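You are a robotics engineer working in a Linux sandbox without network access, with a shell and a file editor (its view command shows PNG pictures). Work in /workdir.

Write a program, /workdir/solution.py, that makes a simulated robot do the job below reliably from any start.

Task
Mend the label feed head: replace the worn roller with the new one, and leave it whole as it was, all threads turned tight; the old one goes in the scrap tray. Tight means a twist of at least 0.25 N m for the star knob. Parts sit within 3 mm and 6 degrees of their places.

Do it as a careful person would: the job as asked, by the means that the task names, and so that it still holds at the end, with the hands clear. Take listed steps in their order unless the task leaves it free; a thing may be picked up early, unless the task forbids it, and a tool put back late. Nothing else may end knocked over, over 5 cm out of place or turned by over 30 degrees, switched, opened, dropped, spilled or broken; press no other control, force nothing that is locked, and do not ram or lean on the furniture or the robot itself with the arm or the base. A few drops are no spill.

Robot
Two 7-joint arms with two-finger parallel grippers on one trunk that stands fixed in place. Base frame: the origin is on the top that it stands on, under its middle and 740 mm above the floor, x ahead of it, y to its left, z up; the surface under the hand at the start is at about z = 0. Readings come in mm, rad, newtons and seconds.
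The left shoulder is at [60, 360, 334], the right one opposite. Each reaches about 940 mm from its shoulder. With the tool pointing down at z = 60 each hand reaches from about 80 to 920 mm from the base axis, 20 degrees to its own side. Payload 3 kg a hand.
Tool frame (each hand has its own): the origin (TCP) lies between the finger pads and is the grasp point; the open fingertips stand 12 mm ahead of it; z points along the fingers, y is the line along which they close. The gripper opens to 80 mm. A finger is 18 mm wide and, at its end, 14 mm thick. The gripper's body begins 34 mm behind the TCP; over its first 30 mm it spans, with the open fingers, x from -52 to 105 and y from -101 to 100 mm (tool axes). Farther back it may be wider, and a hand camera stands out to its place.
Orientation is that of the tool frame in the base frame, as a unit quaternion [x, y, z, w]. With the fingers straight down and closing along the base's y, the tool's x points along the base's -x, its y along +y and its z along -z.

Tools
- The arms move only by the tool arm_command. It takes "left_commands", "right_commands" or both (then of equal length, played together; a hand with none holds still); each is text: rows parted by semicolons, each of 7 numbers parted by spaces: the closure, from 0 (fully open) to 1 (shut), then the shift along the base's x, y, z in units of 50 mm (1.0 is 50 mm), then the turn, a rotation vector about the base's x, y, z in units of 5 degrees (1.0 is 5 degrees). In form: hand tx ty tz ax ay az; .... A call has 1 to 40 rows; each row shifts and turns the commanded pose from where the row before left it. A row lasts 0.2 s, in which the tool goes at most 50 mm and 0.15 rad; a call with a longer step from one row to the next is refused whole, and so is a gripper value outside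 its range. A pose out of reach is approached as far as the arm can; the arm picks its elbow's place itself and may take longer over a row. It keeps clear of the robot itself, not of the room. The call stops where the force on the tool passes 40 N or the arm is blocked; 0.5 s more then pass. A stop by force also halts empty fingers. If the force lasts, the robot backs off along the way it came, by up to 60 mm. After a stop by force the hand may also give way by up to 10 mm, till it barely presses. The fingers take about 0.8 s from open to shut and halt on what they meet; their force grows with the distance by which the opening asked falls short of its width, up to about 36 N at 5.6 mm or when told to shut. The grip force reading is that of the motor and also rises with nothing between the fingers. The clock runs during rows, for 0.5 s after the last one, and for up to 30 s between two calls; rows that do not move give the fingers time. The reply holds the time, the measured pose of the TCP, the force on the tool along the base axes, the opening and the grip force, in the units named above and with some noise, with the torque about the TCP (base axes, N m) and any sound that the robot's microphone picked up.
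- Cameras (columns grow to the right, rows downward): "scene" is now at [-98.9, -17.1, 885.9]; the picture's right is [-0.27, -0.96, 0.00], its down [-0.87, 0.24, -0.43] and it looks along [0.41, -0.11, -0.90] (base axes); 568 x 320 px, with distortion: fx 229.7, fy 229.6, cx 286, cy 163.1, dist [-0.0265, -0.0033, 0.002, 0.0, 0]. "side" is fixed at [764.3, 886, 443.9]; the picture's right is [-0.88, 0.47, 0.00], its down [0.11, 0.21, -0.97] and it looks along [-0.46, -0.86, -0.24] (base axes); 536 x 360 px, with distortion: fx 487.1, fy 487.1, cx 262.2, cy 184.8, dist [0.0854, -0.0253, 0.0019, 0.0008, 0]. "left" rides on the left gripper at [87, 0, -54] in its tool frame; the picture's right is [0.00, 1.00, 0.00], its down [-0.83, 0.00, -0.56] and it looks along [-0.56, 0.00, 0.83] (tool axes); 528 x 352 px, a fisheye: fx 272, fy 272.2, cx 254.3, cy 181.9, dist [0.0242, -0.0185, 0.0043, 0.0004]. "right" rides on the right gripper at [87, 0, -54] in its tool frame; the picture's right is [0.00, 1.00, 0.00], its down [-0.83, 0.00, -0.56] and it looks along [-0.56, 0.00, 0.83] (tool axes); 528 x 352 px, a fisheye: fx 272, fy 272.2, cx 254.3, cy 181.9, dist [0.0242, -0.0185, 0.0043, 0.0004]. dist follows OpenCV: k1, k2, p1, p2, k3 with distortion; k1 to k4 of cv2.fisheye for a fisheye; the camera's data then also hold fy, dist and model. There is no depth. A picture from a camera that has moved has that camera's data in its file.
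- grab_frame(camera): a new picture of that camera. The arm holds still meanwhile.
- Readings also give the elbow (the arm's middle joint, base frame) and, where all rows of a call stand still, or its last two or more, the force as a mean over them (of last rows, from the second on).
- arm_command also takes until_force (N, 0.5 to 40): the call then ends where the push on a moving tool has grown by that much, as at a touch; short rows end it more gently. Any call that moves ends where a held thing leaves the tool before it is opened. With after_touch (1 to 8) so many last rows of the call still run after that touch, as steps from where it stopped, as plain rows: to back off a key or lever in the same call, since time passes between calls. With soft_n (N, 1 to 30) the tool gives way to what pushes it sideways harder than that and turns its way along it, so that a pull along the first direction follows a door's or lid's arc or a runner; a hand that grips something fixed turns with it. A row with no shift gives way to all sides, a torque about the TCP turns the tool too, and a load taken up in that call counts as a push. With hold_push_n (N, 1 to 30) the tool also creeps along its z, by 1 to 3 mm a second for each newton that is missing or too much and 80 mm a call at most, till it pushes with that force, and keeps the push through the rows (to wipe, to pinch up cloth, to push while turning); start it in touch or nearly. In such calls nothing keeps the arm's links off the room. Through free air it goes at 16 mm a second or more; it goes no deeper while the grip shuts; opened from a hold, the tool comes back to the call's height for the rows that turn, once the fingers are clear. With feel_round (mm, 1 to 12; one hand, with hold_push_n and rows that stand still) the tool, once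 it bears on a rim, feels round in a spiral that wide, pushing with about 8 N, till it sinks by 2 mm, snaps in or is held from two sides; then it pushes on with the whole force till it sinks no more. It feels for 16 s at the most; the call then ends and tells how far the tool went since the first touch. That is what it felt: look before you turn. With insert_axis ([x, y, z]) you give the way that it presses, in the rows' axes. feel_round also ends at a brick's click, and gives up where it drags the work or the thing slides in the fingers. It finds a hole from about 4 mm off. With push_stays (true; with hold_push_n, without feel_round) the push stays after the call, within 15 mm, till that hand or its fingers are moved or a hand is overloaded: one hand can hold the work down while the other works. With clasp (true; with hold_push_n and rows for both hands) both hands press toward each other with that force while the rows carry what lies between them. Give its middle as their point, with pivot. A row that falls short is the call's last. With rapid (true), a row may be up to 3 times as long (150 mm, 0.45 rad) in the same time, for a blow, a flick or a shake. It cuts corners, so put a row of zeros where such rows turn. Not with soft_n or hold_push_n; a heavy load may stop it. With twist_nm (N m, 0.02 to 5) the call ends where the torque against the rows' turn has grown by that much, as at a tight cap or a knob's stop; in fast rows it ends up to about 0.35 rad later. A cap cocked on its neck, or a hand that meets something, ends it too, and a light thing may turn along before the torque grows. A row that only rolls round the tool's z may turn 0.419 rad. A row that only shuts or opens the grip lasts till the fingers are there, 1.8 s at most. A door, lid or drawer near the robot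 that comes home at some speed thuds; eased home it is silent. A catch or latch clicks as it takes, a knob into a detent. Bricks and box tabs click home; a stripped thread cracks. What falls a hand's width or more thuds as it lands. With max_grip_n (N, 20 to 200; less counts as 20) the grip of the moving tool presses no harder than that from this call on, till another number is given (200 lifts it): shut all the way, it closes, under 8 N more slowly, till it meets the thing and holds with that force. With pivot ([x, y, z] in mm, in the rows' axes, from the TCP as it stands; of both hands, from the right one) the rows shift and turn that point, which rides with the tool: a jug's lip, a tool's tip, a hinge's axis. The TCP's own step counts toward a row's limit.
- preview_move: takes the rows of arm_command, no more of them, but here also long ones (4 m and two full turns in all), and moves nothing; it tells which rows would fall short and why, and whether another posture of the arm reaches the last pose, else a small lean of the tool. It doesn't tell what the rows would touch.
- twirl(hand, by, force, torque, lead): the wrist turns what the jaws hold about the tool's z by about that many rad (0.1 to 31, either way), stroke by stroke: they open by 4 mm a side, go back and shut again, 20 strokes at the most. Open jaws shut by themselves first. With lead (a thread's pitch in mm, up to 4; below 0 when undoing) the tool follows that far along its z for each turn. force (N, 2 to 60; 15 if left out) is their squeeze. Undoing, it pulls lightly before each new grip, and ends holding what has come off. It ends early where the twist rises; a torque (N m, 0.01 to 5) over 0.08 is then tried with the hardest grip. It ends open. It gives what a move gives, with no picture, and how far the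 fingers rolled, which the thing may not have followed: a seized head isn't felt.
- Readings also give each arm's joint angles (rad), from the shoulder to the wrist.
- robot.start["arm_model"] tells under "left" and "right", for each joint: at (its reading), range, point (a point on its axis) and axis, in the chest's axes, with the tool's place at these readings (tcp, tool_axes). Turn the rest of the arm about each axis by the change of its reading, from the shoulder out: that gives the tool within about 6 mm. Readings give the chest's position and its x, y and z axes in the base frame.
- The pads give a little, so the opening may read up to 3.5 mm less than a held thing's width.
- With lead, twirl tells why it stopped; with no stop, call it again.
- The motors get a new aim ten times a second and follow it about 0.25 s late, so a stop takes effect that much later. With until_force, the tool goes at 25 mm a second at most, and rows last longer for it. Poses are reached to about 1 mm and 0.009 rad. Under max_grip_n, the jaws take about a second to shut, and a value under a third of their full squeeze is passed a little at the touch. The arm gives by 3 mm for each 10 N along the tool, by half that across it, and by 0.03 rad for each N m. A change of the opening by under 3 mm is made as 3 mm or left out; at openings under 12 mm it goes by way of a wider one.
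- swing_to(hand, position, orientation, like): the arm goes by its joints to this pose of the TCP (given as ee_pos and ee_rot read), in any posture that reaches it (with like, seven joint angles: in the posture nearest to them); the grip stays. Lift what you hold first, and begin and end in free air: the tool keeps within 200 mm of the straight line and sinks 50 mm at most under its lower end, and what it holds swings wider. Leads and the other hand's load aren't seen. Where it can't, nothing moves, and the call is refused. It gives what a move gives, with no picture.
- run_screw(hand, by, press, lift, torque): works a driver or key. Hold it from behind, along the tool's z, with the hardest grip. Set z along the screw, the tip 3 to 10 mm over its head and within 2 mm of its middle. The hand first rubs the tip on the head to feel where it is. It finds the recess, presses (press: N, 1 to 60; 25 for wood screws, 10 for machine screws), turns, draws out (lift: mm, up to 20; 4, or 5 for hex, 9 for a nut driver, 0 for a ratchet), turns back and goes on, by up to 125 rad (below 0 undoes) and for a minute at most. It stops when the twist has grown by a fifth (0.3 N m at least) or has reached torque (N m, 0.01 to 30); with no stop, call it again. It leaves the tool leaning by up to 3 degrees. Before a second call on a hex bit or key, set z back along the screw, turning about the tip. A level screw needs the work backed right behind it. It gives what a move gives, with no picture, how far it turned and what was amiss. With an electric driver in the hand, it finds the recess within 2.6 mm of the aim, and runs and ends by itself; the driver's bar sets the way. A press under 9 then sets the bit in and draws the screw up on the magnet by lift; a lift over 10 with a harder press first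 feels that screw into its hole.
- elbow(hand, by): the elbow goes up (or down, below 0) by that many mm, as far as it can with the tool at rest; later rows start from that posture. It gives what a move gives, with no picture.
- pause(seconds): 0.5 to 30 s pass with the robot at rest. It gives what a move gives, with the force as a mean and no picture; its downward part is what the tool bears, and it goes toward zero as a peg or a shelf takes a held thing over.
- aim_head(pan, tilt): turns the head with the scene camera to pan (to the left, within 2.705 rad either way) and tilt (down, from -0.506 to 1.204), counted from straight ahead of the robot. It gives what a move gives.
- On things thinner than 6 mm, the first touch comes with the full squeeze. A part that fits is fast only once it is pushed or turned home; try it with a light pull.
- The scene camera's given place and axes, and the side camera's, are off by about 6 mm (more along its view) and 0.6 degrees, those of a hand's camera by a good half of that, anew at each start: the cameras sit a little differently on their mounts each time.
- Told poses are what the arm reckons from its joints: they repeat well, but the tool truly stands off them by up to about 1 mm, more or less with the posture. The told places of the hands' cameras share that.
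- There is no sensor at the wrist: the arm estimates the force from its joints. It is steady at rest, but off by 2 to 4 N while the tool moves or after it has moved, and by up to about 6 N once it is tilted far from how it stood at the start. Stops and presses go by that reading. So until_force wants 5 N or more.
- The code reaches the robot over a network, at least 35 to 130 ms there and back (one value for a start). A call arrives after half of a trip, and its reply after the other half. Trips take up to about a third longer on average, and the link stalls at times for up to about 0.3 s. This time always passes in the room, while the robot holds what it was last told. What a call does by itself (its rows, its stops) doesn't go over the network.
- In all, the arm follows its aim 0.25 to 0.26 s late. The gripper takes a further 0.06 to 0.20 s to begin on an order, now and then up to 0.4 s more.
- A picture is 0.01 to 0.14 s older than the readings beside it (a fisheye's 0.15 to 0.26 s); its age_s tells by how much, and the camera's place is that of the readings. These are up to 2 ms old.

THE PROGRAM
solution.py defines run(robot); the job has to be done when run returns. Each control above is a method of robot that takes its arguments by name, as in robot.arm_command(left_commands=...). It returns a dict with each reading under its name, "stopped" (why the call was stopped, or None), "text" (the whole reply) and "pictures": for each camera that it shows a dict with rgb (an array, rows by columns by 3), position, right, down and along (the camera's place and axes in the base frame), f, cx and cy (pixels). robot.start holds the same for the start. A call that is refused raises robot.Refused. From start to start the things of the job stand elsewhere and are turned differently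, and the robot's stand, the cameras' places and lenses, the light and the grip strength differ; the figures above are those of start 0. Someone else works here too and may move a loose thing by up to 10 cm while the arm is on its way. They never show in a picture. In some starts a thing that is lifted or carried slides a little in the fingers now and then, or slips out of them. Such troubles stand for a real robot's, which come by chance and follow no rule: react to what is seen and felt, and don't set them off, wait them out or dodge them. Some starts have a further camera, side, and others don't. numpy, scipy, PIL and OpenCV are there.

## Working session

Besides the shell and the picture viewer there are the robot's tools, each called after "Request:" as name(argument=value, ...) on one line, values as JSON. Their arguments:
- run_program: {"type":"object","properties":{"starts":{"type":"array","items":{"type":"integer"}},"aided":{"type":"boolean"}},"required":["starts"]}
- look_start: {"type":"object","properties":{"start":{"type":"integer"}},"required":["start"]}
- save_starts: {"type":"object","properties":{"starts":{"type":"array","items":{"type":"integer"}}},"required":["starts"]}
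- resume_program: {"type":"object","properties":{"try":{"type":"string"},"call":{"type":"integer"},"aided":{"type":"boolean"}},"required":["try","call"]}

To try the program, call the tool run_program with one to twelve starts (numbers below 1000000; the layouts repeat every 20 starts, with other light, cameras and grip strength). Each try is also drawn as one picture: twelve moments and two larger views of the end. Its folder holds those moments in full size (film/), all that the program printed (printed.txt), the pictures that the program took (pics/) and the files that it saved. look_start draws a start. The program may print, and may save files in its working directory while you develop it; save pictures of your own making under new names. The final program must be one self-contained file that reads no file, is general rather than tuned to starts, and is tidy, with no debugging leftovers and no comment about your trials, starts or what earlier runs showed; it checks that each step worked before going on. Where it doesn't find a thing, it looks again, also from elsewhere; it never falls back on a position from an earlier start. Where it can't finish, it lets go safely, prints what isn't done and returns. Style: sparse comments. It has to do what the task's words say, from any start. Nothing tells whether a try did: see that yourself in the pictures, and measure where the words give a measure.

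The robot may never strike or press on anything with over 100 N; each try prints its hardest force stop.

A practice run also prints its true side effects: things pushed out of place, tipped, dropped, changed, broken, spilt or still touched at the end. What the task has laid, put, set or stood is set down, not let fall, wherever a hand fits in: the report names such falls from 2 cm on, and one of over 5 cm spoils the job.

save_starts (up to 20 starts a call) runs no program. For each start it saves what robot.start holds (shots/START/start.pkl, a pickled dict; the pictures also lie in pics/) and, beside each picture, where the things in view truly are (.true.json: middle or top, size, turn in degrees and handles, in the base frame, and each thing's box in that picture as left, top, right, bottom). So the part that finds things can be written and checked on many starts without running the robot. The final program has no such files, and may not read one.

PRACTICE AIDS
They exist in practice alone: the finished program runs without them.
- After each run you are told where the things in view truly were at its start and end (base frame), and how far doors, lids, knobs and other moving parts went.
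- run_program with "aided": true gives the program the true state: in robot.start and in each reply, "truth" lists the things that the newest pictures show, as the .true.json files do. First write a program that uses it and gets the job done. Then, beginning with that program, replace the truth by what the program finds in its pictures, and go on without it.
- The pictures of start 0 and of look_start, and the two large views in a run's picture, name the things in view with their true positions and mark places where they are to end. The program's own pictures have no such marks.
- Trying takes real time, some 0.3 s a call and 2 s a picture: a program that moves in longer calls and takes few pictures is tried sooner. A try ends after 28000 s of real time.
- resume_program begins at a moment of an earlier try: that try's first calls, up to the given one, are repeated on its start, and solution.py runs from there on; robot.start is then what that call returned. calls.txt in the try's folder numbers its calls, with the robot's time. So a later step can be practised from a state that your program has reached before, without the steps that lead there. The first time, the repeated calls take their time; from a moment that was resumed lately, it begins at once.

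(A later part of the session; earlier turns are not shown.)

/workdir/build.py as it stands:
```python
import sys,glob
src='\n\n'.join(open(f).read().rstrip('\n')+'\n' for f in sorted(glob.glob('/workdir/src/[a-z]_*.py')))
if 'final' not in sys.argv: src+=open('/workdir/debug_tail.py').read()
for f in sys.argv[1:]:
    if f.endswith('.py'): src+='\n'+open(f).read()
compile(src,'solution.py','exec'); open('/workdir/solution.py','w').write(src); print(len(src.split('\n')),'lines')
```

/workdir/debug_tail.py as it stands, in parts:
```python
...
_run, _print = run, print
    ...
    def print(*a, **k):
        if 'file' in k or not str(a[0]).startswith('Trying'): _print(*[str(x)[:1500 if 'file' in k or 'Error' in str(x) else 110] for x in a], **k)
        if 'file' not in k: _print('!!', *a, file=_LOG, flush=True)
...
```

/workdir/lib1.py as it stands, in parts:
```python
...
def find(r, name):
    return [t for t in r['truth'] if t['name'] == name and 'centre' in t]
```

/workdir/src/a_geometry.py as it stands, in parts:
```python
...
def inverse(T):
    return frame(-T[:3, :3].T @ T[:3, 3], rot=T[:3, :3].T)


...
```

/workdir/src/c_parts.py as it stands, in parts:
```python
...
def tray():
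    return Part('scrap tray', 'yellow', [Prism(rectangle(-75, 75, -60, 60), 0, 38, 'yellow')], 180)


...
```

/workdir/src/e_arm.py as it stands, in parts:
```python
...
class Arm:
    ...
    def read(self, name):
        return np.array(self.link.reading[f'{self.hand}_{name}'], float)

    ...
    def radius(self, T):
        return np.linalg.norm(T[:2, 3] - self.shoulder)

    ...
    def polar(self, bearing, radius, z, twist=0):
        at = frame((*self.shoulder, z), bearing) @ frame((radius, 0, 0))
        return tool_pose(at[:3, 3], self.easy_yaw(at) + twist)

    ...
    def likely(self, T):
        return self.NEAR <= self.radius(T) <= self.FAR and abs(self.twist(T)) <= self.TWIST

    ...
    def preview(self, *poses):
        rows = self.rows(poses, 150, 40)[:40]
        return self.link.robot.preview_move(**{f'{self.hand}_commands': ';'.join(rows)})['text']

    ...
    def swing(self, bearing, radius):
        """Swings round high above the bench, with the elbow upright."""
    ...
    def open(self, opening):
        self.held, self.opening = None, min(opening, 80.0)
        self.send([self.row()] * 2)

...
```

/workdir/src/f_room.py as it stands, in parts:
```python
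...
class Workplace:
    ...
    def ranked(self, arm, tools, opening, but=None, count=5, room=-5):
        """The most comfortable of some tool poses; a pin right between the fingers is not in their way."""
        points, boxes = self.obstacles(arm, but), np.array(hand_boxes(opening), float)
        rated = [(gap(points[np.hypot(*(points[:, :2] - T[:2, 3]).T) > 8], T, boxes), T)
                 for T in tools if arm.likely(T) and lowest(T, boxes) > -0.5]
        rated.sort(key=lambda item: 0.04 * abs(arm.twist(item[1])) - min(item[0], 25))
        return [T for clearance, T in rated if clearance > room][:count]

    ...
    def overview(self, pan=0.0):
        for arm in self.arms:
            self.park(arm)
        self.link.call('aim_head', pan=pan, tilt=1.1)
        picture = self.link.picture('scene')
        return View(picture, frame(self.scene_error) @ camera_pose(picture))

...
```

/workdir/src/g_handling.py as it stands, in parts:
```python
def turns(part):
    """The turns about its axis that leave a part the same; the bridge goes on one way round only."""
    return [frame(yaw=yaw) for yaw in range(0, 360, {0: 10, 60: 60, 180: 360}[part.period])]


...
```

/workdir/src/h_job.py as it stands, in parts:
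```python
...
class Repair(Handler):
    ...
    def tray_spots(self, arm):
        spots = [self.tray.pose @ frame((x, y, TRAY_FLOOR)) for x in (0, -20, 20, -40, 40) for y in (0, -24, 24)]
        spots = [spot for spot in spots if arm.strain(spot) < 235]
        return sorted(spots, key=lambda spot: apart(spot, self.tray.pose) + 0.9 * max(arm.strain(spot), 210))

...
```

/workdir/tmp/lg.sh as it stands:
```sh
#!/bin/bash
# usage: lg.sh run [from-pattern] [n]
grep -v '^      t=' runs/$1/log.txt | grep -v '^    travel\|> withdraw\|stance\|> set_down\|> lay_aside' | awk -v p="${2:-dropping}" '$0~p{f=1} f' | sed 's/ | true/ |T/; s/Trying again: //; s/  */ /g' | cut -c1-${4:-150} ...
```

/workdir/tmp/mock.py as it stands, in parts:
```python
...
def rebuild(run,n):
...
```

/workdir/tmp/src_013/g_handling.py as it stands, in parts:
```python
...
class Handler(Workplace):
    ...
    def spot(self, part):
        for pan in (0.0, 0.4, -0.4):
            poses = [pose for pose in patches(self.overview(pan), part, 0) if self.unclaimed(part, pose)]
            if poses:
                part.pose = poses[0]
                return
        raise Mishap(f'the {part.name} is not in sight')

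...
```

```bash
cd /workdir && cat src/h_job.py
```

```text
STROKE = 240
ATTEMPTS = 9


class Repair(Handler):
    arm = None

    def survey(self):
        for pan in (0.0, 0.5, -0.5):
            scene = self.overview(pan)
            rough = find_head(scene)
            if rough is not None:
                break
        else:
            raise Mishap('the feed head is not in sight')
        self.head, self.bench = rough, Bench(scene, rough)
        self.arm = min(self.arms, key=lambda arm: arm.strain(rough))
        self.measure_head()
        correction = self.head[:3, 3] - rough[:3, 3]
        self.scene_error = self.scene_error + correction
        scene.pose = frame(correction) @ scene.pose
        self.bench = Bench(scene, self.head)
        for part in (self.new, self.tray):
            part.pose = next((pose for pose in patches(scene, part) if self.plausible(part, pose)), None)
            part.last_place = self.head[:3, 3]
        for part in (self.new, self.tray):
            if part.pose is None:
                self.search(part)

    def look_at_head(self, x, yaw):
        self.travel(self.arm, [[tool_pose(apply(self.head, (x, 0, z)), yaw)] for z in (195, 175, 230)])
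        return self.arm.view()

    def look_across_head(self):
        easy = self.arm.easy_yaw(self.head)
        return self.look_at_head(0, easy + wrap(heading(self.head[:3, 1]) - easy, 180))

    def measure_head(self):
        arm = self.arm
        views = [self.look_across_head()]
        head = find_head(views[0])
        if head is None:
            raise Mishap('the hand camera does not show the feed head')
        self.head = head
        views += [self.look_at_head(x, arm.easy_yaw(head) + twist * arm.side) for x, twist in ((-55, -125), (55, -5), (0, 115))]
        stars = [settle_flat(views[0], self.knobs[0], head @ frame((x, 0, KNOB_SEAT)), False)[1] for x in (-POST, POST)]
        stars = [self.knobs[0].shapes[0].placed(frame((x, 0, KNOB_SEAT), heading((inverse(head) @ star)[:3, 0])))
                 for x, star in zip((-POST, POST), stars)]
        fits = []
        for flip in (frame(), frame(yaw=180)):
            shapes = [shape.placed(flip @ frame(BRIDGE_SEAT * UP)) for shape in self.bridge.shapes]
            share, pose, correction = calibrate(views, HEAD_SCREWS + stars + shapes, head)
            fits.append((share, pose @ flip, correction))
        share, head, correction = best(fits)
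        if share < 0.5:
            raise Mishap('the feed head could not be measured')
        self.head, arm.mount, arm.calibrated = head, arm.mount @ correction, True
        self.bridge.facing = frame(yaw=0 if abs(arm.twist(head @ DOWN)) < 90 else 180)
        for part, x, z, top in ((self.knobs[0], -POST, KNOB_SEAT, STUD_TOP), (self.knobs[1], POST, KNOB_SEAT, STUD_TOP),
                                (self.bridge, 0, BRIDGE_SEAT, STUD_TOP), (self.collar, SHAFT, ROLLER_TOP, SHAFT_TOP),
                                (self.worn, SHAFT, ROLLER_SEAT, SHAFT_TOP), (self.new, SHAFT, ROLLER_SEAT, SHAFT_TOP)):
            part.seat, part.pin_top = self.head @ frame((x, 0, z)), top
            if part is not self.new:
                part.pose, part.seated = part.seat, True

    def grip_knob(self, knob, twist):
        """Takes a knob that sits on its stud, with the wrist at about that twist."""
        arm = self.arm
        arm.open(knob.width + 18)
        tool = tool_pose(knob.pose[:3, 3] + knob.grip * UP, arm.easy_yaw(knob.seat) + twist)
        self.travel(arm, [[hover(knob, tool), tool]])
        share, pose = settle_flat(arm.view(), knob, knob.pose, False)
        if share < 0.55 or apart(pose, knob.seat) > 4:
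            knob.lose()
            raise Mishap(f'the {knob.name} is not on its stud')
        knob.pose = frame((*knob.seat[:2, 3], max(pose[2, 3], KNOB_SEAT)), heading(pose[:3, 0]))
        tool = self.knob_grip(knob, twist)
        arm.go(raised(hover(knob, tool), -10))
        self.grasp(arm, knob, tool)

    def knob_grip(self, knob, twist):
        yaw = self.arm.easy_yaw(knob.seat) + twist
        return tool_pose(knob.pose[:3, 3] + knob.grip * UP, yaw + wrap(heading(knob.pose[:3, 0]) - yaw, 60))

    def regrip(self, knob, twist):
        arm = self.arm
        knob.pose = frame((*knob.seat[:2, 3], knob.pose[2, 3]), heading(knob.pose[:3, 0]))
        tool = self.knob_grip(knob, twist)
        arm.open(knob.width + 18)
        arm.spin(arm.twist(tool) - arm.twist(arm.pose))
        arm.align(tool, 0.7)
        arm.shut(knob)

    def unscrew(self, knob):
        arm = self.arm
        self.grip_knob(knob, -STROKE / 2)
        for _ in range(20):
            height = knob.pose[2, 3] + PITCH * STROKE / 360
            arm.spin(STROKE, PITCH * STROKE / 360)
            if height > KNOB_SEAT + 7:
                before = arm.pose
                arm.go(raised(before, 3), step=1.5)
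                if arm.pose[2, 3] > before[2, 3] + 2:
                    return
                arm.send([arm.row((0, 0, -3))])
            knob.pose = at_level(knob.pose, min(height, KNOB_SEAT + 8.5))
            self.regrip(knob, -STROKE / 2)
        raise Unfinished(f'the {knob.name} does not come off')

    def pull_off(self, part):
        arm = self.arm
        if part in self.knobs:
            self.unscrew(part)
        else:
            arm.open(part.width + 14)
            tools = self.grips(arm, part, grip_frames(part), [0])
            _, tool = self.travel(arm, [[hover(part, T, part.pin_top), T] for T in tools])
            arm.align(hover(part, tool, part.pin_top), 0.6)
            self.grasp(arm, part, tool)
        part.seated = False
        if arm.lift(part.pin_top + 14 - part.pose[2, 3], 18):
            raise Mishap(f'the {part.name} sticks')

    def take(self, arm, part):
        """Gets a part into this hand, by way of the other one if need be."""
        other = self.other(arm)
        if arm.held is part:
            return
        if part.pose is None:
            self.search(part)
        beyond = other is self.arm if part.seated else arm.strain(part.pose) > max(other.strain(part.pose), 230)
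        if other.held is part or beyond:
            self.take(other, part)
            if part.long and lean(DOWN @ other.hold) > 60:
                return self.hand_over(other, arm)
            self.lay_aside(other, part, self.arms)
        if part.seated:
            self.pull_off(part)
        else:
            self.pick(arm, part)
        if arm is self.arm and part.long and lean(DOWN @ arm.hold) > 120:
            self.hand_over(arm, other)
            self.take(arm, part)

    def take_well(self, arm, part):
        for _ in range(6):
            self.take(arm, part)
            arm.measure_hold()
            if not arm.awkward():
                return
            self.lay_aside(arm, part, [arm])
        raise Mishap(f'the {part.name} does not lie well in the fingers')

    def take_off(self, part):
        self.take(self.arm, part)
        self.lay_aside(self.arm, part, [self.arm])

    def tray_spots(self, arm):
        spots = [self.tray.pose @ frame((x, y, TRAY_FLOOR)) for x in (0, -20, 20, -40, 40) for y in (0, -24, 24)]
        spots = [spot for spot in spots if arm.strain(spot) < 235]
        return sorted(spots, key=lambda spot: apart(spot, self.tray.pose) + 0.9 * max(arm.strain(spot), 210))

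    def scrap(self):
        if self.tray.pose is None:
            self.empty_hands()
            self.search(self.tray)
        arm = self.arm if self.tray_spots(self.arm) else self.other(self.arm)
        self.take_well(arm, self.worn)
        tools = [spot @ T @ inverse(arm.hold) for spot in self.tray_spots(arm)[:3] for T in turns(self.worn)]
        _, tool = self.travel(arm, [[raised(T, 75), T] for T in self.ranked(arm, tools, 60, self.tray)])
        goal = tool @ arm.hold
        if not self.sight(arm, self.tray) or not self.in_tray(goal[:3, 3], 30):
            raise Mishap('the scrap tray is not where it was')
        self.set_down(arm, self.worn, goal)
        if not self.sight(arm, self.worn):
            self.search(self.worn)
        if not self.in_tray(apply(self.worn.pose, self.worn.middle), 10):
            raise Mishap('the worn roller is not in the tray')

    def put_on(self, part):
        """Slides the held part onto its pin, down to its seat or, a knob, to the start of the thread."""
        arm = self.arm
        self.take_well(arm, part)
        tools = [part.seat @ T @ inverse(arm.hold) for T in turns(part)]
        over = part.pin_top - part.seat[2, 3]
        _, tool = self.travel(arm, [[raised(T, over + 14), T] for T in self.ranked(arm, tools, part.width + 14)])
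        goal = tool @ arm.hold
        home = STUD_TOP - 2.5 if part in self.knobs else part.seat[2, 3] + 1.8
        for offset in np.vstack([np.zeros((2, 2)), ring(1.2, n=6), ring(2.3, n=8)]):
            arm.measure_hold()
            tool = frame((*offset, 0)) @ goal @ inverse(arm.hold)
            arm.go(raised(tool, over + 4), step=10)
            arm.align(raised(tool, over + 4))
            arm.lift(part.seat[2, 3] - 2.5 - part.pose[2, 3], 8)
            if home < part.pose[2, 3] < min(part.pin_top, SHAFT_TOP) - 4:
                arm.lift(part.seat[2, 3] - 2.5 - part.pose[2, 3], 14)
            if part.pose[2, 3] < home:
                return
            arm.lift(part.pin_top + 5 - part.pose[2, 3], 18)
        raise Mishap(f'the {part.name} does not go on')

    def put_back(self, part):
        self.put_on(part)
        self.arm.open(part.width + 14)
        part.pose, part.seated = part.seat, True
        self.arm.go(hover(part, self.arm.pose, part.pin_top), step=15)

    def screw_on(self, knob):
        arm = self.arm
        if knob.seated:
            self.grip_knob(knob, STROKE / 2)
        else:
            self.put_on(knob)
            knob.seated = True
            self.regrip(knob, STROKE / 2)
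        for _ in range(20):
            height = knob.pose[2, 3] - PITCH * STROKE / 360
            stopped = arm.spin(-STROKE, -PITCH * STROKE / 360, twist_nm=0.35)
            knob.pose = at_level(knob.pose, height)
            if stopped or height < KNOB_SEAT - 1:
                arm.measure_hold()
            if stopped and knob.pose[2, 3] < KNOB_SEAT + 1.2:
                break
            self.regrip(knob, STROKE / 2)
        else:
            raise Mishap(f'the {knob.name} does not run down')
        self.regrip(knob, 0)
        arm.held = None
        text = self.link.call('twirl', hand=arm.hand, by=3, force=30, lead=PITCH, torque=0.6)['text']
        arm.open(knob.width + 18)
        knob.pose = at_level(knob.pose, KNOB_SEAT)
        arm.go(hover(knob, arm.pose), step=15)
        if 'rose to the torque' not in text:
            raise Mishap(f'the {knob.name} is not tight yet')

    def inspect(self):
        view = self.look_across_head()
        for part in (*self.knobs, self.bridge):
            share, pose = settle_flat(view, part, part.seat, part is self.bridge)
            if share < 0.45 or np.linalg.norm(pose[:3, 3] - part.seat[:3, 3]) > 3:
                raise Unfinished(f'the {part.name} does not look seated')
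            view.hide(part.shapes, pose)

    def steps(self):
        return [('find the feed head', self.survey),
                *((f'take off the {p.name}', lambda p=p: self.take_off(p)) for p in (*self.knobs, self.bridge, self.collar)),
                ('put the worn roller in the scrap tray', self.scrap),
                *((f'put on the {p.name}', lambda p=p: self.put_back(p)) for p in (self.new, self.collar, self.bridge)),
                *((f'tighten the {p.name}', lambda p=p: self.screw_on(p)) for p in self.knobs),
                ('check the head', self.inspect)]

    def empty_hands(self):
        for arm in self.arms:
            if arm.held and arm.held.seated:
                arm.open(arm.held.width + 18)
            elif arm.held:
                self.lay_aside(arm, arm.held, [arm])

    def withdraw(self):
        self.empty_hands()
        for arm in self.arms:
            self.park(arm)

    def persist(self, step):
        """Runs a step till it works; after repeated trouble, it begins afresh with the arms withdrawn."""
        afresh = False
        for attempt in range(1, ATTEMPTS + 1):
            try:
                if afresh:
                    self.withdraw()
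                return step()
            except (Mishap, self.link.robot.Refused) as mishap:
                print(f'Trying again: {mishap}.')
                afresh = attempt % 3 == 0 or isinstance(mishap, Blocked) and not any(arm.held for arm in self.arms)
        raise Unfinished('it went wrong too often')


def run(robot):
    repair = Repair(robot)
    steps = repair.steps()
    try:
        while steps:
            repair.persist(steps[0][1])
            steps.pop(0)
        print('The feed head is mended.')
    except Unfinished as reason:
        print(f"Stopped, as {reason}. Not done: {'; '.join(name for name, _ in steps)}.")
    try:
        repair.persist(repair.withdraw)
    except Unfinished:
        print('The arms could not be withdrawn.')
```

```bash
cd /workdir && ls runs | tail -14; tmp/lg.sh 020_start123 '> scrap' 60 190
```

```text
019_start108
019_start115
020_start120
020_start121
020_start123
020_start124
020_start125
020_start127
020_start130
020_start132
020_start135
020_start136
020_start137
020_start139
 > scrap t=421.7
 > pull_off worn roller t=421.7
 measure_hold v025 None hold [0.2 0.1 0.4] y20.1 l0.4 at [ 254.6 -166.2 118.5] y-90.1 l0.3 |T [254.0, -166.0, 146.0] y-90.0 l0 err [ 0.4 -0.1 0.5] q [0.94]
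 measure_hold v026 None hold [-0.1 0.1 0.6] y20.1 l0.6 at [300.5 120.3 30.5] y-70.0 l0.6 |T [301.0, 121.0, 58.0] y-70.0 l1 err [-0.5 -0.4 0.5] q [0.94]
 sight left worn roller v027 True [299.8 119.8 0. ] y-70.1 l0.0 |T [300.0, 120.0, 28.0] y-70.0 l0 err [-0.2 -0.2 0. ] q [0.97]
 > pick right worn roller t=455.9
 calibrate q=0.96 [300.4 120. 0. ] y-70.1 l0.0 mount [ 0. 1.8 -0. ] q [0.96]
 sight right worn roller v030 True [300.5 119.9 0.1] y-70.1 l0.0 |T [300.0, 120.0, 28.0] y-70.0 l0 err [ 0.5 -0.1 0.1] q [0.9]
 measure_hold v031 None hold [-0.1 0. 0.3] y179.9 l0.1 at [300. 119.5 25.4] y-70.1 l0.3 |T [300.0, 120.0, 53.0] y-70.0 l0 err [ 0. -0.3 0.4] q [0.87]
 sight right scrap tray v032 True [ 299.7 -420.4 0. ] y90.4 l0.0 |T [300.0, -420.0, 19.0] y-90.0 l0 err [-0.3 -0.4 0. ] q [0.02, 0.04, 0.62]
!! the scrap tray is not where it was.
 > scrap t=506.0
 measure_hold v033 None hold [-0.1 0. 0.4] y179.9 l0.2 at [ 340.9 -431.9 79.6] y-154.3 l0.2 |T [340.0, -432.0, 107.0] y-154.0 l0 err [0.8 0.2 0.6] q [0.87]
!! the right arm finds no clear way.
 > scrap t=506.0
 measure_hold v034 None hold [-0.1 0. 0.4] y179.9 l0.2 at [ 340.9 -431.9 79.6] y-154.3 l0.2 |T [340.0, -432.0, 107.0] y-154.0 l0 err [0.8 0.2 0.6] q [0.85]
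!! the right arm finds no clear way.
 measure_hold v035 None hold [-0.1 0.1 0.4] y179.9 l0.2 at [ 340.9 -431.9 79.6] y-154.3 l0.2 |T [340.0, -432.0, 107.0] y-154.0 l0 err [0.8 0.2 0.6] q [0.85]
 measure_hold v036 None hold [-0.2 0. 0.4] y179.9 l0.1 at [278.8 139.7 29.6] y-70.1 l0.4 |T [279.0, 139.0, 57.0] y-70.0 l1 err [-0. 0.7 0.6] q [0.92]
 sight right worn roller v037 True [279.7 140.4 0.1] y-70.1 l0.0 |T [280.0, 140.0, 28.0] y-70.0 l0 err [-0.3 0.4 0.1] q [0.88]
 > scrap t=537.9
 > pick right worn roller t=537.9
 sight right worn roller v038 True [280.1 139.8 0.1] y-70.1 l0.0 |T [280.0, 140.0, 28.0] y-70.0 l0 err [ 0.1 -0.2 0.1] q [0.92]
 measure_hold v039 None hold [0. 0. 1.4] y179.9 l0.2 at [279.9 139.3 25.8] y-70.1 l0.3 |T [279.0, 139.0, 53.0] y-70.0 l0 err [0.8 0.4 0.8] q [0.88]
!! the right arm finds no clear way.
 > scrap t=557.1
 measure_hold v040 None hold [0. 0. 1.4] y179.9 l0.3 at [279.8 139.3 25.8] y-70.1 l0.3 |T [279.0, 139.0, 53.0] y-70.0 l0 err [0.8 0.4 0.8] q [0.88]
!! the right arm finds no clear way.
 > scrap t=557.1
 measure_hold v041 None hold [ 0.1 -0. 1.4] y179.9 l0.2 at [279.8 139.3 25.8] y-70.1 l0.4 |T [279.0, 139.0, 53.0] y-70.0 l0 err [0.8 0.5 0.8] q [0.89]
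!! the right arm finds no clear way.
 measure_hold v042 None hold [ 0. -0. 1.4] y179.9 l0.3 at [279.8 139.3 25.8] y-70.1 l0.3 |T [279.0, 139.0, 53.0] y-70.0 l0 err [0.8 0.4 0.8] q [0.89]
 measure_hold v043 None hold [0.1 0. 1.4] y179.9 l0.3 at [279.7 139.7 30.1] y-70.1 l0.4 |T [279.0, 139.0, 58.0] y-70.0 l0 err [0.9 0.8 0.1] q [0.89]
 sight right worn roller v044 True [279.6 140.9 0.1] y-70.1 l0.0 |T [279.0, 141.0, 28.0] y-70.0 l0 err [ 0.6 -0.1 0.1] q [0.88]
 > scrap t=580.0
 > pick right worn roller t=580.0
 sight right worn roller v045 True [279.6 140.9 0.1] y-70.1 l0.0 |T [279.0, 141.0, 28.0] y-70.0 l0 err [ 0.6 -0.1 0.1] q [0.89]
 measure_hold v046 None hold [0.1 0. 0.7] y179.9 l0.3 at [280.1 139.9 25.3] y-70.1 l0.5 |T [280.0, 140.0, 53.0] y-70.0 l0 err [0.1 0.1 0.3] q [0.91]
!! the right arm finds no clear way.
 > scrap t=599.2
 measure_hold v047 None hold [0.1 0. 0.7] y179.9 l0.3 at [280.1 139.8 25.3] y-70.1 l0.5 |T [280.0, 140.0, 53.0] y-70.0 l0 err [0.1 0.1 0.3] q [0.88]
!! the right arm finds no clear way.
 > scrap t=599.2
 measure_hold v048 None hold [ 0.1 -0. 0.7] y179.9 l0.3 at [280.1 139.8 25.3] y-70.1 l0.5 |T [280.0, 140.0, 53.0] y-70.0 l0 err [0.1 0.1 0.3] q [0.92]
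!! the right arm finds no clear way.
!! Stopped, as it went wrong too often. Not done: put the worn roller in the scrap tray; put on the new roller; put on the collar; put on the bridge; tighten the first star knob; tighten the
 measure_hold v049 None hold [-0. 0. 0.7] y179.9 l0.2 at [280.1 139.8 25.3] y-70.1 l0.4 |T [280.0, 140.0, 53.0] y-70.0 l0 err [0.1 0. 0.3] q [0.92]
 measure_hold v050 None hold [0. 0. 0.7] y179.9 l0.3 at [280.3 140.6 29.9] y-70.1 l0.1 |T [280.0, 140.0, 57.0] y-70.0 l0 err [0.3 0.6 0.9] q [0.89]
 sight right worn roller v051 True [279.3 140.4 0.1] y-70.1 l0.0 |T [279.0, 140.0, 28.0] y-70.0 l0 err [0.3 0.4 0.1] q [0.9]
!! robot time 622.6 real 950 pictures 51
```

```bash
cd /workdir && cat debug_tail.py tmp/mix.py tmp/mock.py
```

```text
# ---- debug hooks (dev build only)
import pickle as _pk, time as _tm, traceback as _tb
np.set_printoptions(precision=1, suppress=True, linewidth=200)
_LOG = open('log.txt', 'w'); _N = [0]; _CALLS = [0]; _STATE = {}
def _log(*a):
    print(*a, file=_LOG, flush=True)
def _fmt(T):
    return 'None' if T is None else f'{T[:3,3]} y{heading(T[:3,0]):.1f} l{lean(T):.1f}'
def _t():
    return _STATE['job'].link.reading.get('time_s')
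_call = Link.call
def call(self, control, **kw):
    r = _call(self, control, **kw)
    ex = [l for l in r['text'].split('\n') if 'stops so far' not in l and not l.startswith(('left_', 'right_', 'chest', 'head pan', 'time_s')) and 'joints allow' not in l and 'stops so far' not in l and l.strip()]
    h = kw.get('hand') or ('right' if 'right_commands' in kw else 'left')
    n = len(kw.get(h + '_commands', '').split(';'))
    _log(f"      t={r['time_s']} {control[:5]} {h[0]} n={n} {({k: v for k, v in kw.items() if 'commands' not in k and k not in ('hand', 'like', 'position', 'orientation')}) or ''} p={r[h+'_ee_pos']} w={r[h+'_gripper_width']} F={r[h+'_wrist_force']} Mz={r[h+'_moment'][2]}", [e.replace('the force on the tool ','').replace('(left hand)','').replace('(right hand)','').split(';')[0][:90] for e in ex] or '')
    return r
Link.call = call
_pic = Link.picture
def picture(self, camera):
    r = self.robot.grab_frame(camera=camera); p = r['pictures'][camera]; _N[0] += 1
    arm = {a.hand: a for a in _STATE['job'].arms}.get(camera)
    _STATE['truth'] = r.get('truth') or []
    _pk.dump(dict(pic=p, hand=camera, truth=r.get('truth'), read={k: v for k, v in self.reading.items() if k != 'pictures'},
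                  mount=arm and arm.mount, held=arm and arm.held and arm.held.name, hold=arm and arm.hold,
                  poses={q.name: q.pose for q in _STATE['job'].parts}, head=_STATE['job'].head), open(f'v{_N[0]:03d}.pkl', 'wb'))
    return p
Link.picture = picture
def _true(part):
    key = {'first': 'star knob', 'second': 'star knob'}.get(part.name.split()[0], part.name)
    ts = [t for t in _STATE.get('truth', []) if key in t['name'] and 'centre' in t]
    if part.pose is None or not ts: return ''
    c = apply(part.pose, part.middle); t = min(ts, key=lambda t: np.linalg.norm(c - t['centre']))
    return f"| true {t['centre']} y{t['yaw']} l{t['tilt']} err {c - t['centre']}"
def _wrap(cls, name, after=None):
    f = getattr(cls, name)
    def g(self, *a, **k):
        tag = ' '.join(str(getattr(x, 'name', getattr(x, 'hand', ''))) for x in a)
        if not after: _log(f'  > {name} {tag} t={_t()}')
        r = f(self, *a, **k)
        if after: _log(f'    {name} {tag} v{_N[0]:03d}', after(self, r, *a))
        return r
    setattr(cls, name, g)
for _n in ('survey', 'take_off', 'scrap', 'put_back', 'screw_on', 'inspect', 'pick', 'set_down', 'lay_aside', 'pull_off', 'put_on', 'search', 'withdraw', 'hand_over'):
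    _wrap(Repair, _n)
_wrap(Arm, 'measure_hold', lambda s, r: f"{r} hold {_fmt(DOWN @ s.hold @ frame(s.held.grip * UP))} at {_fmt(s.held.pose)} {_true(s.held)}")
_wrap(Repair, 'sight', lambda s, r, arm, part: f'{r} {_fmt(part.pose)} {_true(part)}')
_locate = locate
def locate(views, part, place, c):
    r = _locate(views, part, place, c); old = part.pose; part.pose = r if r is not None else frame(place); t = _true(part); part.pose = old
    _log(f'    locate {part.name} v{_N[0]:03d} near {place} -> {_fmt(r)} {t}'); return r
_wrap(Repair, 'stance', lambda s, r, *a: _fmt(r))
_calibrate = calibrate
def calibrate(*a):
    r = _calibrate(*a); _log(f'    calibrate q={r[0]:.2f} {_fmt(r[1])} mount {r[2][:3,3]}'); return r
_wrap(Repair, 'travel', lambda s, r, arm, *a: f'-> {r[0][:3,3]} yaw {arm.angles(r[0])} twist {arm.twist(r[0]):.0f}')
_preview = Arm.preview
def preview(self, *poses):
    t = _preview(self, *poses)
    if 'fall short' in t: _log('    preview fails', ' '.join(str(p[:3, 3].round()) for p in poses), self.angles(poses[-1]).round(), t[t.find('(row'):].replace('no clear posture reaches the last pose from here', 'NCP').replace('another posture of the arm reaches the last pose', 'OTHER')[:130])
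    return t
Arm.preview = preview
_fit = fit
def fit(*a, **k):
    v, q = _fit(*a, **k); _STATE.setdefault('q', []).append(round(float(q), 2)); return v, q
_l0 = _log
def _log(*a):
    q = _STATE.pop('q', None)
    _l0(*a, *(['q', q if len(q) < 8 else (q[0], max(q), len(q))] if q else []))
_init = Repair.__init__
def init(self, robot):
    _STATE['job'] = self; _init(self, robot)
Repair.__init__ = init
_run, _print = run, print
def run(robot):
    global print
    def print(*a, **k):
        if 'file' in k or not str(a[0]).startswith('Trying'): _print(*[str(x)[:1500 if 'file' in k or 'Error' in str(x) else 110] for x in a], **k)
        if 'file' not in k: _print('!!', *a, file=_LOG, flush=True)
    t0 = _tm.time()
    try: _run(robot)
    except Exception: print(_tb.format_exc()[-1500:])
    print('robot time', _t(), 'real', round(_tm.time() - t0), 'pictures', _N[0])

# ---- practice harness: in some tries the bridge is first turned face down; in the others two parts are let fall
_take_off0 = Repair.take_off
_done = []
def take_off(self, part):
    _take_off0(self, part)
    if part is self.bridge and not _done and _flip[0]:
        _done.append(1); part.pose = part.pose @ part.flip
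        _log('!! pretending')
        self.persist(lambda: _take_off0(self, part))
        part.lose()
Repair.take_off = take_off
_flip = [False]

# ---- practice harness: lets chosen parts fall on purpose, to exercise the recovery
_rng = None
_plan = {}
_travel0 = Repair.travel
def travel(self, arm, choices):
    global _rng
    if _rng is None:
        seed = int(abs(self.link.robot.start['pictures']['scene']['position'][0]) * 1000 + self.link.robot.start['pictures']['scene']['f'] * 100)
        _rng = np.random.default_rng(seed)
        for name in _rng.choice([p.name for p in self.parts if p.width], 2, replace=False):
            _plan[name] = 1 if 'roller' in name else int(_rng.integers(1, 3))
        _flip[0] = _rng.random() < 0.3
        if _flip[0]: _plan.clear()
        _log('!! plan', _plan)
    part = arm.held
    if part is not None and part.name in _plan:
        _plan[part.name] -= 1
        if _plan[part.name] == 0:
            choices = list(choices)
            way = next((w for w in (self.route(arm, *c) for c in choices) if w), None)
            if way:
                path = arm.path(way, 20, 8)
                k = int(len(path) * _rng.uniform(0.05, 0.7))
                arm.go(*path[1:k + 1])
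                tilt = _rng.choice([0]) * _rng.choice([-1, 1])
                if part is self.bridge: tilt *= 0.3
                T = raised(arm.pose, 25 if tilt else 0) @ nudge((0, 0, 0, 0, tilt, 0))
                if gap(self.obstacles(arm), T, arm.boxes()) > 5 and lowest(T, arm.boxes()) > 10 and 'fall short' not in arm.preview(T):
                    arm.go(T)
                _log('!! dropping', part.name, _fmt(part.pose))
                held, arm.held = arm.held, None
                arm.opening = part.width + 12; arm.send([arm.row()] * 2)
                arm.opening = 0; arm.held = held; arm.send([arm.row()] * 4)
    return _travel0(self, arm, choices)
Repair.travel = travel
exec(open('/workdir/tmp/dev.py').read())
np.set_printoptions(precision=1,suppress=True,linewidth=200)
class Mock:
    class Refused(Exception): pass
    def __init__(s,start): s.start=start
    def preview_move(s,**k): return {'text':'ok'}
def rebuild(run,n):
    st=int(run.split('start')[1])%20
    robot=Mock(load(f'/workdir/shots/{st}/start.pkl')); job=Repair(robot)
    d=load(f'/workdir/runs/{run}/v{n:03d}.pkl'); job.link.reading=d['read']; job.head=d['head']
    for p in job.parts: p.pose=d['poses'][p.name]
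    s=load(f'/workdir/runs/{run}/v001.pkl'); scene=View(s['pic'],camera_pose(s['pic'])); rough=find_head(scene)
    scene.pose=frame(job.head[:3,3]-rough[:3,3])@scene.pose; job.bench=Bench(scene,job.head); job.scene=scene
    job.arm=min(job.arms,key=lambda arm:abs(arm.radius(job.head)-530))
    for part,x,z,top in ((job.knobs[0],-POST,KNOB_SEAT,STUD_TOP),(job.knobs[1],POST,KNOB_SEAT,STUD_TOP),(job.bridge,0,BRIDGE_SEAT,STUD_TOP),(job.collar,SHAFT,ROLLER_TOP,SHAFT_TOP),(job.worn,SHAFT,ROLLER_SEAT,SHAFT_TOP),(job.new,SHAFT,ROLLER_SEAT,SHAFT_TOP)):
        part.seat,part.pin_top=job.head@frame((x,0,z)),top
    job.bridge.facing=frame(yaw=0 if abs(job.arm.twist(job.head@DOWN))<90 else 180)
    return job,d
```

```bash
cd /workdir && grep -n 'scrap t=506' -B14 -A8 runs/020_start123/log.txt | cut -c1-260 | head -60; grep -c 'preview fails' runs/020_start123/log.txt
```

```text
0
```

```bash
cd /workdir && grep -n 'scrap  *t=506' -B10 -A6 runs/020_start123/log.txt | cut -c1-260 | head -40; cat > tmp/m6.py <<'E'
exec(open('/workdir/tmp/mock.py').read())
job,d=rebuild('020_start123',33)
arm=job.arms[1]; arm.held=job.worn; arm.hold=d['hold']; arm.opening=0; arm.mount=d['mount']
print(job.tray.pose, arm.shoulder)
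sp=job.tray_spots(arm); print([ (s[:2,3].round(), round(arm.radius(s))) for s in sp])
tools=[spot@T@inverse(arm.hold) for spot in sp[:3] for T in turns(job.worn)]
print(len(job.ranked(arm,tools,60,job.tray)), [arm.likely(T) for T in tools][:40])
E
python tmp/m6.py
```

```text
286-    sight right worn roller v030 True [300.5 119.9   0.1] y-70.1 l0.0 | true [300.0, 120.0, 28.0] y-70.0 l0 err [ 0.5 -0.1  0.1] q [0.9]
287-      t=491.4 arm_c r n=3  p=[300.7, 120.2, 76.2] w=65.0 F=[2.0, -0.2, 2.2] Mz=-0.14 
288-      t=493.8 arm_c r n=9 {'until_force': 10} p=[300.2, 119.9, 50.3] w=65.0 F=[1.8, 0.3, 0.5] Mz=-0.11 
289-      t=495.4 arm_c r n=3  p=[300.2, 119.9, 50.3] w=39.8 F=[2.0, 0.1, 0.6] Mz=-0.1 
290-      t=497.0 arm_c r n=5  p=[300.0, 119.9, 75.1] w=39.8 F=[2.1, -0.1, -0.4] Mz=-0.16 
291-    measure_hold  v031 None hold [-0.1  0.   0.3] y179.9 l0.1 at [300.  119.5  25.4] y-70.1 l0.3 | true [300.0, 120.0, 53.0] y-70.0 l0 err [ 0.  -0.3  0.4] q [0.87]
292-      t=506.0 arm_c r n=36  p=[340.9, -431.7, 129.2] w=39.8 F=[0.1, 1.0, 0.3] Mz=-0.11 
293-    travel right  v031 -> [ 340.3 -431.2  128.7] yaw [25.9 -0.1  0.1] twist -5
294-    sight right scrap tray v032 True [ 299.7 -420.4    0. ] y90.4 l0.0 | true [300.0, -420.0, 19.0] y-90.0 l0 err [-0.3 -0.4  0. ] q [0.02, 0.04, 0.62]
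295-!! Trying again: the scrap tray is not where it was.
296:  > scrap  t=506.0
297-    measure_hold  v033 None hold [-0.1  0.   0.4] y179.9 l0.2 at [ 340.9 -431.9   79.6] y-154.3 l0.2 | true [340.0, -432.0, 107.0] y-154.0 l0 err [0.8 0.2 0.6] q [0.87]
298-!! Trying again: the right arm finds no clear way.
299:  > scrap  t=506.0
300-    measure_hold  v034 None hold [-0.1  0.   0.4] y179.9 l0.2 at [ 340.9 -431.9   79.6] y-154.3 l0.2 | true [340.0, -432.0, 107.0] y-154.0 l0 err [0.8 0.2 0.6] q [0.85]
301-!! Trying again: the right arm finds no clear way.
302-  > withdraw  t=506.0
303-  > lay_aside right worn roller  t=506.0
304-    measure_hold  v035 None hold [-0.1  0.1  0.4] y179.9 l0.2 at [ 340.9 -431.9   79.6] y-154.3 l0.2 | true [340.0, -432.0, 107.0] y-154.0 l0 err [0.8 0.2 0.6] q [0.85]
305-    stance right v035 [-0.1  0.   0. ] y0.0 l0.2
[[  -0.    -1.     0.   299.7]
 [   1.    -0.    -0.  -420.4]
 [   0.     0.     1.     0. ]
 [   0.     0.     0.     1. ]] [  60. -360.]
[]
0 []
```

```bash
cd /workdir && cat > tmp/probe.py <<'E'

def run(robot):
    job = Repair(robot)
    job.overview()
    arm = job.arms[1]
    arm.parked = False
    arm.swing(0, 430)
    for z in (14, 54, 130, 200):
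        for twist in (-90, 0, 90):
            out = []
            for r in (300, 270, 250, 230, 210, 190, 170):
                t = arm.preview(arm.polar(0, 430, z, twist), arm.polar(0, r, z, twist))
                out.append(f"{r}:{'ok' if 'fall short' not in t else 'X'}")
                if 'fall short' in t:
                    out.append(t[t.find('(row'):][:150]); break
            for r in (760, 780, 800, 820, 840, 860):
                t = arm.preview(arm.polar(0, 430, z, twist), arm.polar(0, r, z, twist))
                if 'fall short' in t:
                    out.append(f'far {r}:X'); break
            _print(z, twist, *out)
E
python build.py tmp/probe.py
```

```text
1577 lines
```

Request:
run_program(starts=[3], aided=true)

```text
start 3: the program ran to its end; ended at 30 s after 115 calls; force stops 0; side effects: none; picture: runs/021_start3/film.png
truly, at the start (base frame, mm): drive roller middle [255.0, -130.0, 63.0], turned -90.0 degrees; new roller middle [217.0, 48.0, 28.0], turned -165.0 degrees; brass collar middle [255.0, -167.0, 91.0], turned -90.0 degrees; blue bridge middle [255.0, -150.0, 102.0], turned -90.0 degrees; star knob middle [255.0, -72.0, 117.0], turned -90.0 degrees; star knob middle [255.0, -228.0, 117.0], turned -90.0 degrees; worn roller middle [255.0, -167.0, 57.0], turned -90.0 degrees; scrap tray top [300.0, -420.0, 4.0], turned -90.0 degrees; leaflet middle [582.0, -150.0, 133.0], turned -98.0 degrees; scrap tray middle [300.0, -420.0, 19.0], turned -90.0 degrees
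truly, at the end (base frame, mm): drive roller middle [255.0, -130.0, 63.0], turned -90.0 degrees; new roller middle [217.0, 48.0, 28.0], turned -165.0 degrees; brass collar middle [255.0, -167.0, 91.0], turned -90.0 degrees; blue bridge middle [255.0, -150.0, 102.0], turned -90.0 degrees; star knob middle [255.0, -72.0, 117.0], turned -90.0 degrees; star knob middle [255.0, -228.0, 117.0], turned -90.0 degrees; worn roller middle [255.0, -167.0, 57.0], turned -90.0 degrees; scrap tray top [300.0, -420.0, 4.0], turned -90.0 degrees; leaflet middle [582.0, -150.0, 133.0], turned -98.0 degrees
14 -90 300:ok 270:ok 250:ok 230:ok 210:ok 190:ok 170:ok far 820:X
14 0 300:ok 270:ok 250:ok 230:ok 210:ok 190:ok 170:ok far 820:X
14 90 300:ok 270:ok 250:ok 230:ok 210:ok 190:ok 170:ok far 820:X
54 -90 300:ok 270:ok 250:ok 230:ok 210:X (row 5: joint 4 at its end (1 is at the shoulder); short by 21.0 mm and 0.0 rad; another posture of the arm reaches the last pose) far 820:X
54 0 300:ok 270:ok 250:ok 230:ok 210:X (row 5: joint 4 at its end (1 is at the shoulder); short by 22.0 mm and 0.0 rad; another posture of the arm reaches the last pose) far 820:X
54 90 300:ok 270:ok 250:ok 230:ok 210:X (row 5: joint 4 at its end (1 is at the shoulder); short by 22.0 mm and 0.0 rad; another posture of the arm reaches the last pose) far 820:X
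130 -90 300:ok 270:ok 250:X (row 5: the arm would meet the robot's body; short by 16.0 mm and 0.0 rad; another posture of the arm reaches the last pose) far 820:X
130 0 300:ok 270:ok 250:X (row 4: the arm would meet the robot's body; short by 14.0 mm and 0.0 rad; another posture of the arm reaches the last pose) far 820:X
130 90 300:ok 270:ok 250:X (row 5: the arm would meet the robot's body; short by 28.0 mm and 0.0 rad; another posture of the arm reaches the last pose) far 820:X
200 -90 300:ok 270:ok 250:X (row 5: the arm would meet the robot's body; short by 11.0 mm and 0.0 rad; no clear posture reaches the last pose from here; it does with the tool tur far 820:X
200 0 300:ok 270:ok 250:X (row 4: the arm would meet the robot's body; short by 7.0 mm and 0.0 rad; no clear posture reaches the last pose from here; it does with the tool turn far 820:X
200 90 300:ok 270:ok 250:X (row 5: the arm would meet the robot's body; short by 7.0 mm and 0.0 rad; no clear posture reaches the last pose from here; it does with the tool turn far 820:X
```

```bash
cd /workdir && grep -n 'farther' runs/020_start125/log.txt | head -3; n=$(grep -n 'farther' runs/020_start125/log.txt | head -1 | cut -d: -f1); sed -n "$((n-22)),$((n+26))p" runs/020_start125/log.txt | sed 's/  */ /g' | cut -c1-220
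```

```text
333:!! Trying again: row 3 steps farther than a row can; nothing moved.
340:!! Trying again: row 3 steps farther than a row can; nothing moved.
345:!! Trying again: row 3 steps farther than a row can; nothing moved.
 preview fails [ 250. -112. 340.] [ 157. -242. 340.] [ 96. -94. 158.] [-21. 0. 0.] (row 4: the arm would meet the other arm; short by 13.0 mm and 0.14 rad; OTHER)
 t=521.2 arm_c l n=30 p=[95.5, -94.1, 157.9] w=0.0 F=[0.6, 1.9, 1.9] Mz=0.02 
 travel left v035 -> [ 95.7 -94.4 158. ] yaw [-20.5 0. 0. ] twist 110
 t=527.0 arm_c l n=18 p=[95.2, -93.9, 158.4] w=0.0 F=[0.8, 1.1, 0.2] Mz=0.12 
 travel left v036 -> [ 95.7 -94.4 158. ] yaw [-130.5 0. 0. ] twist 0
 t=531.5 arm_c l n=18 p=[95.4, -93.9, 157.9] w=0.0 F=[0.2, 0.9, 0.2] Mz=0.06 
 travel left v037 -> [ 95.7 -94.4 158. ] yaw [-240.5 0. 0. ] twist -110
 locate new roller v038 near [ 86.1 -91.7 16.4] -> [114.3 -95.6 19.3] y-14.8 l89.1 | true [86.0, -92.0, 20.0] y-97.0 l90 err [ 0.6 -0. -0.3] q (0.75, 0.87, 10)
 > pick left new roller t=531.5
 t=535.3 arm_c l n=2 p=[95.4, -93.9, 157.8] w=65.8 F=[0.4, 0.8, 0.0] Mz=0.06 
 t=536.5 arm_c l n=2 p=[95.4, -93.9, 157.8] w=53.9 F=[0.3, 0.9, 0.0] Mz=0.06 
 t=544.8 arm_c l n=36 p=[106.3, -93.9, 68.7] w=53.9 F=[2.4, 2.3, -0.2] Mz=0.17 
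 travel left v038 -> [106.7 -94.6 68.8] yaw [-7.3 5.9 45.5] twist 122
 sight left new roller v039 True [114.1 -95.5 19.9] y-14.8 l89.1 | true [86.0, -92.0, 20.0] y-97.0 l90 err [0.3 0.1 0.4] q [1.0]
 t=546.2 arm_c l n=3 p=[105.8, -94.6, 60.7] w=53.9 F=[1.2, 2.8, 0.1] Mz=0.22 
 t=549.2 arm_c l n=12 {'until_force': 10} p=[106.7, -94.8, 25.1] w=53.9 F=[1.2, 1.8, -0.4] Mz=0.2 
 t=550.8 arm_c l n=3 p=[106.8, -94.8, 25.1] w=39.4 F=[1.2, 1.8, -0.4] Mz=0.18 
 t=552.3 arm_c l n=5 p=[106.7, -94.7, 49.3] w=39.4 F=[1.8, 2.3, -0.5] Mz=0.14 
 measure_hold v040 None hold [ 4.7 0.1 -2.9] y-0.2 l44.6 at [ 58.3 -88.5 44.1] y178.6 l90.3 | true [86.0, -92.0, 44.0] y-97.0 l90 err [ 0.1 0. -0. ] q [1.0]
 > lay_aside left new roller t=552.3
 measure_hold v041 None hold [ 4.7 0.1 -2.9] y-0.3 l44.6 at [ 58.3 -88.5 44.1] y-174.4 l90.3 | true [86.0, -92.0, 44.0] y-97.0 l90 err [ 0.1 0. -0. ] q [1.0]
 stance left v041 [-0.3 0.1 3.6] y0.0 l0.6
!! Trying again: row 3 steps farther than a row can; nothing moved.
 > put_back new roller t=552.3
 > put_on new roller t=552.3
 measure_hold v042 None hold [ 4.7 0.1 -2.9] y-0.3 l44.5 at [ 58.3 -88.5 44.1] y-171.6 l90.2 | true [86.0, -92.0, 44.0] y-97.0 l90 err [0.1 0. 0. ] q [1.0]
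 > lay_aside left new roller t=552.3
 measure_hold v043 None hold [ 4.7 0.1 -2.9] y-0.3 l44.4 at [ 58.3 -88.5 44.1] y-163.1 l90.2 | true [86.0, -92.0, 44.0] y-97.0 l90 err [0.1 0. 0. ] q [1.0]
 stance left v043 [-0.2 0.1 3.7] y0.0 l0.5
!! Trying again: row 3 steps farther than a row can; nothing moved.
 > withdraw t=552.3
 > lay_aside left new roller t=552.3
 measure_hold v044 None hold [ 4.7 0.1 -2.9] y-0.3 l44.5 at [ 58.3 -88.5 44.1] y-163.3 l90.2 | true [86.0, -92.0, 44.0] y-97.0 l90 err [0.1 0. 0. ] q [1.0]
 stance left v044 [-0.2 0.1 3.7] y0.0 l0.5
!! Trying again: row 3 steps farther than a row can; nothing moved.
 > put_back new roller t=552.3
 > put_on new roller t=552.3
 measure_hold v045 None hold [ 4.7 0.1 -2.9] y-0.3 l44.5 at [ 58.3 -88.5 44.1] y-169.1 l90.3 | true [86.0, -92.0, 44.0] y-97.0 l90 err [ 0.1 0. -0. ] q [1.0]
 > lay_aside left new roller t=552.3
 measure_hold v046 None hold [ 4.7 0.1 -2.9] y-0.3 l44.5 at [ 58.3 -88.5 44.1] y-165.6 l90.2 | true [86.0, -92.0, 44.0] y-97.0 l90 err [0.1 0. 0. ] q [1.0]
 stance left v046 [-0.2 0.1 3.7] y0.0 l0.5
!! Trying again: row 3 steps farther than a row can; nothing moved.
 > put_back new roller t=552.3
 > put_on new roller t=552.3
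 measure_hold v047 None hold [ 4.7 0.1 -2.9] y-0.3 l44.5 at [ 58.3 -88.5 44.1] y-167.9 l90.2 | true [86.0, -92.0, 44.0] y-97.0 l90 err [ 0.1 0. -0. ] q [0.99]
 > lay_aside left new roller t=552.3
 measure_hold v048 None hold [ 4.7 0.2 -2.9] y-0.4 l44.5 at [ 58.3 -88.5 44.1] y-159.7 l90.2 | true [86.0, -92.0, 44.0] y-97.0 l90 err [ 0.1 0.1 -0. ] q [1.0]
 stance left v048 [-0.2 0. 3.7] y0.0 l0.5
!! Trying again: row 3 steps farther than a row can; nothing moved.
```

```bash
cd /workdir && n=$(grep -n 'no clear way' runs/020_start132/log.txt | head -1 | cut -d: -f1); sed -n "$((n-24)),$((n+8))p" runs/020_start132/log.txt | sed 's/  */ /g' | cut -c1-220
```

```text
 t=330.2 arm_c r n=18 p=[365.2, 45.2, 136.3] w=0.0 F=[-1.8, -1.1, -0.9] Mz=0.06 
 travel right v019 -> [365.3 45.2 136. ] yaw [98. 0. 0.] twist 0
 t=334.7 arm_c r n=18 p=[365.2, 45.4, 136.6] w=0.0 F=[0.6, 0.5, -1.6] Mz=0.13 
 travel right v020 -> [365.3 45.2 136. ] yaw [-12. 0. 0.] twist -110
 locate collar v021 near [356.6 44.2 32.3] -> [356.4 44.3 26.1] y0.2 l0.0 | true [356.0, 44.0, 32.0] y-45.0 l0 err [0.4 0.3 0.1] q (0.95, 0.96, 10)
 > pick right collar t=334.7
 t=337.6 arm_c r n=2 p=[365.2, 45.4, 136.5] w=47.8 F=[0.5, 0.5, -1.5] Mz=0.13 
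 t=339.4 arm_c r n=2 p=[365.2, 45.4, 136.4] w=36.0 F=[0.6, 0.5, -1.6] Mz=0.13 
 t=343.3 arm_c r n=11 p=[361.6, 44.4, 65.9] w=36.0 F=[-1.6, -0.7, 0.6] Mz=0.04 
 travel right v021 -> [362.1 44.3 66. ] yaw [ 0.2 -0.1 45. ] twist -98
 sight right collar v022 True [356.5 44.2 26. ] y0.2 l0.0 | true [356.0, 44.0, 32.0] y-45.0 l0 err [0.5 0.2 0. ] q [0.89]
 t=344.6 arm_c r n=3 p=[362.5, 44.0, 57.9] w=36.0 F=[-1.2, -0.3, 0.3] Mz=0.04 
 t=346.8 arm_c r n=7 {'until_force': 10} p=[362.2, 44.4, 41.9] w=36.0 F=[0.6, -1.2, -0.1] Mz=0.03 
 t=348.2 arm_c r n=3 p=[362.2, 44.3, 41.8] w=22.9 F=[0.1, 0.2, -0.6] Mz=0.1 
 t=349.8 arm_c r n=5 p=[362.0, 44.0, 67.2] w=22.9 F=[-0.2, 0.9, -1.0] Mz=0.14 
 > lay_aside right collar t=349.8
 measure_hold v023 None hold [-3. 0.1 -5.1] y0.2 l44.7 at [356.2 44.1 51.7] y0.1 l0.5 | true [356.0, 44.0, 58.0] y-45.0 l0 err [ 0.2 0.1 -0.3] q [0.97]
 stance right v023 [-0. -0. 3.4] y0.0 l0.4
 preview fails [362. 44. 67.] [399. 166. 67.] [318. 265. 67.] [318. 265. 49.] [318. 265. 19.] [110. -42. -15.] (row 5: the arm would meet the other arm; short by 4.0 mm and 0.035 rad; NCP; it does with the tool turned by
 preview fails [362. 44. 67.] [399. 185. 67.] [318. 305. 67.] [318. 305. 49.] [318. 305. 19.] [110. -42. -15.] (row 5: the arm is stretched; short by 51.0 mm and 0.367 rad; NCP; it does with the tool turned by [0.436, -0
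 preview fails [362. 44. 130.] [377. 176. 130.] [279. 266. 130.] [279. 266. 49.] [279. 266. 19.] [100. -44. -8.] (row 5: the arm would meet the other arm; short by 50.0 mm and 0.349 rad; NCP; it does with the tool turned
 preview fails [362. 44. 155.] [260. -11. 155.] [159. -66. 155.] [159. -66. 49.] [159. -66. 19.] [260. 44. -8.] (row 8: joint 4, 7 at its end (1 is at the shoulder); short by 21.0 mm and 0.419 rad; NCP; it does with the 
 preview fails [362. 44. 67.] [420. 176. 67.] [358. 305. 67.] [358. 305. 49.] [358. 305. 19.] [110. -42. -15.] (row 5: the arm is stretched; short by 58.0 mm and 0.401 rad; NCP)
 preview fails [362. 44. 130.] [378. 193. 130.] [280. 306. 130.] [280. 306. 49.] [280. 306. 19.] [ 90. -45. 0.] (row 5: the arm is stretched; short by 70.0 mm and 0.384 rad; NCP)
!! Trying again: the right arm finds no clear way.
 > take_off collar t=349.8
 > lay_aside right collar t=349.8
 measure_hold v024 None hold [-3. 0.1 -5.1] y0.1 l44.8 at [356.2 44.1 51.7] y0.1 l0.4 | true [356.0, 44.0, 57.0] y-45.0 l0 err [0.2 0.1 0.7] q [0.99]
 stance right v024 [-0. -0. 3.3] y-0.0 l0.3
 preview fails [362. 44. 67.] [399. 166. 67.] [318. 265. 67.] [318. 265. 49.] [318. 265. 19.] [110. -42. -15.] (row 5: the arm is stretched; short by 4.0 mm and 0.035 rad; NCP; it does with the tool turned by [0.489, 0.1
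 preview fails [362. 44. 67.] [399. 185. 67.] [318. 305. 67.] [318. 305. 49.] [318. 305. 19.] [110. -42. -15.] (row 5: the arm is stretched; short by 51.0 mm and 0.367 rad; NCP; it does with the tool turned by [0.436, -0
 preview fails [362. 44. 130.] [377. 176. 130.] [279. 266. 130.] [279. 266. 49.] [279. 266. 19.] [100. -44. -8.] (row 5: the arm would meet the other arm; short by 50.0 mm and 0.349 rad; NCP; it does with the tool turned
 preview fails [362. 44. 155.] [260. -11. 155.] [159. -66. 155.] [159. -66. 49.] [159. -66. 19.] [260. 44. -8.] (row 8: joint 4, 7 at its end (1 is at the shoulder); short by 21.0 mm and 0.419 rad; NCP; it does with the 
```

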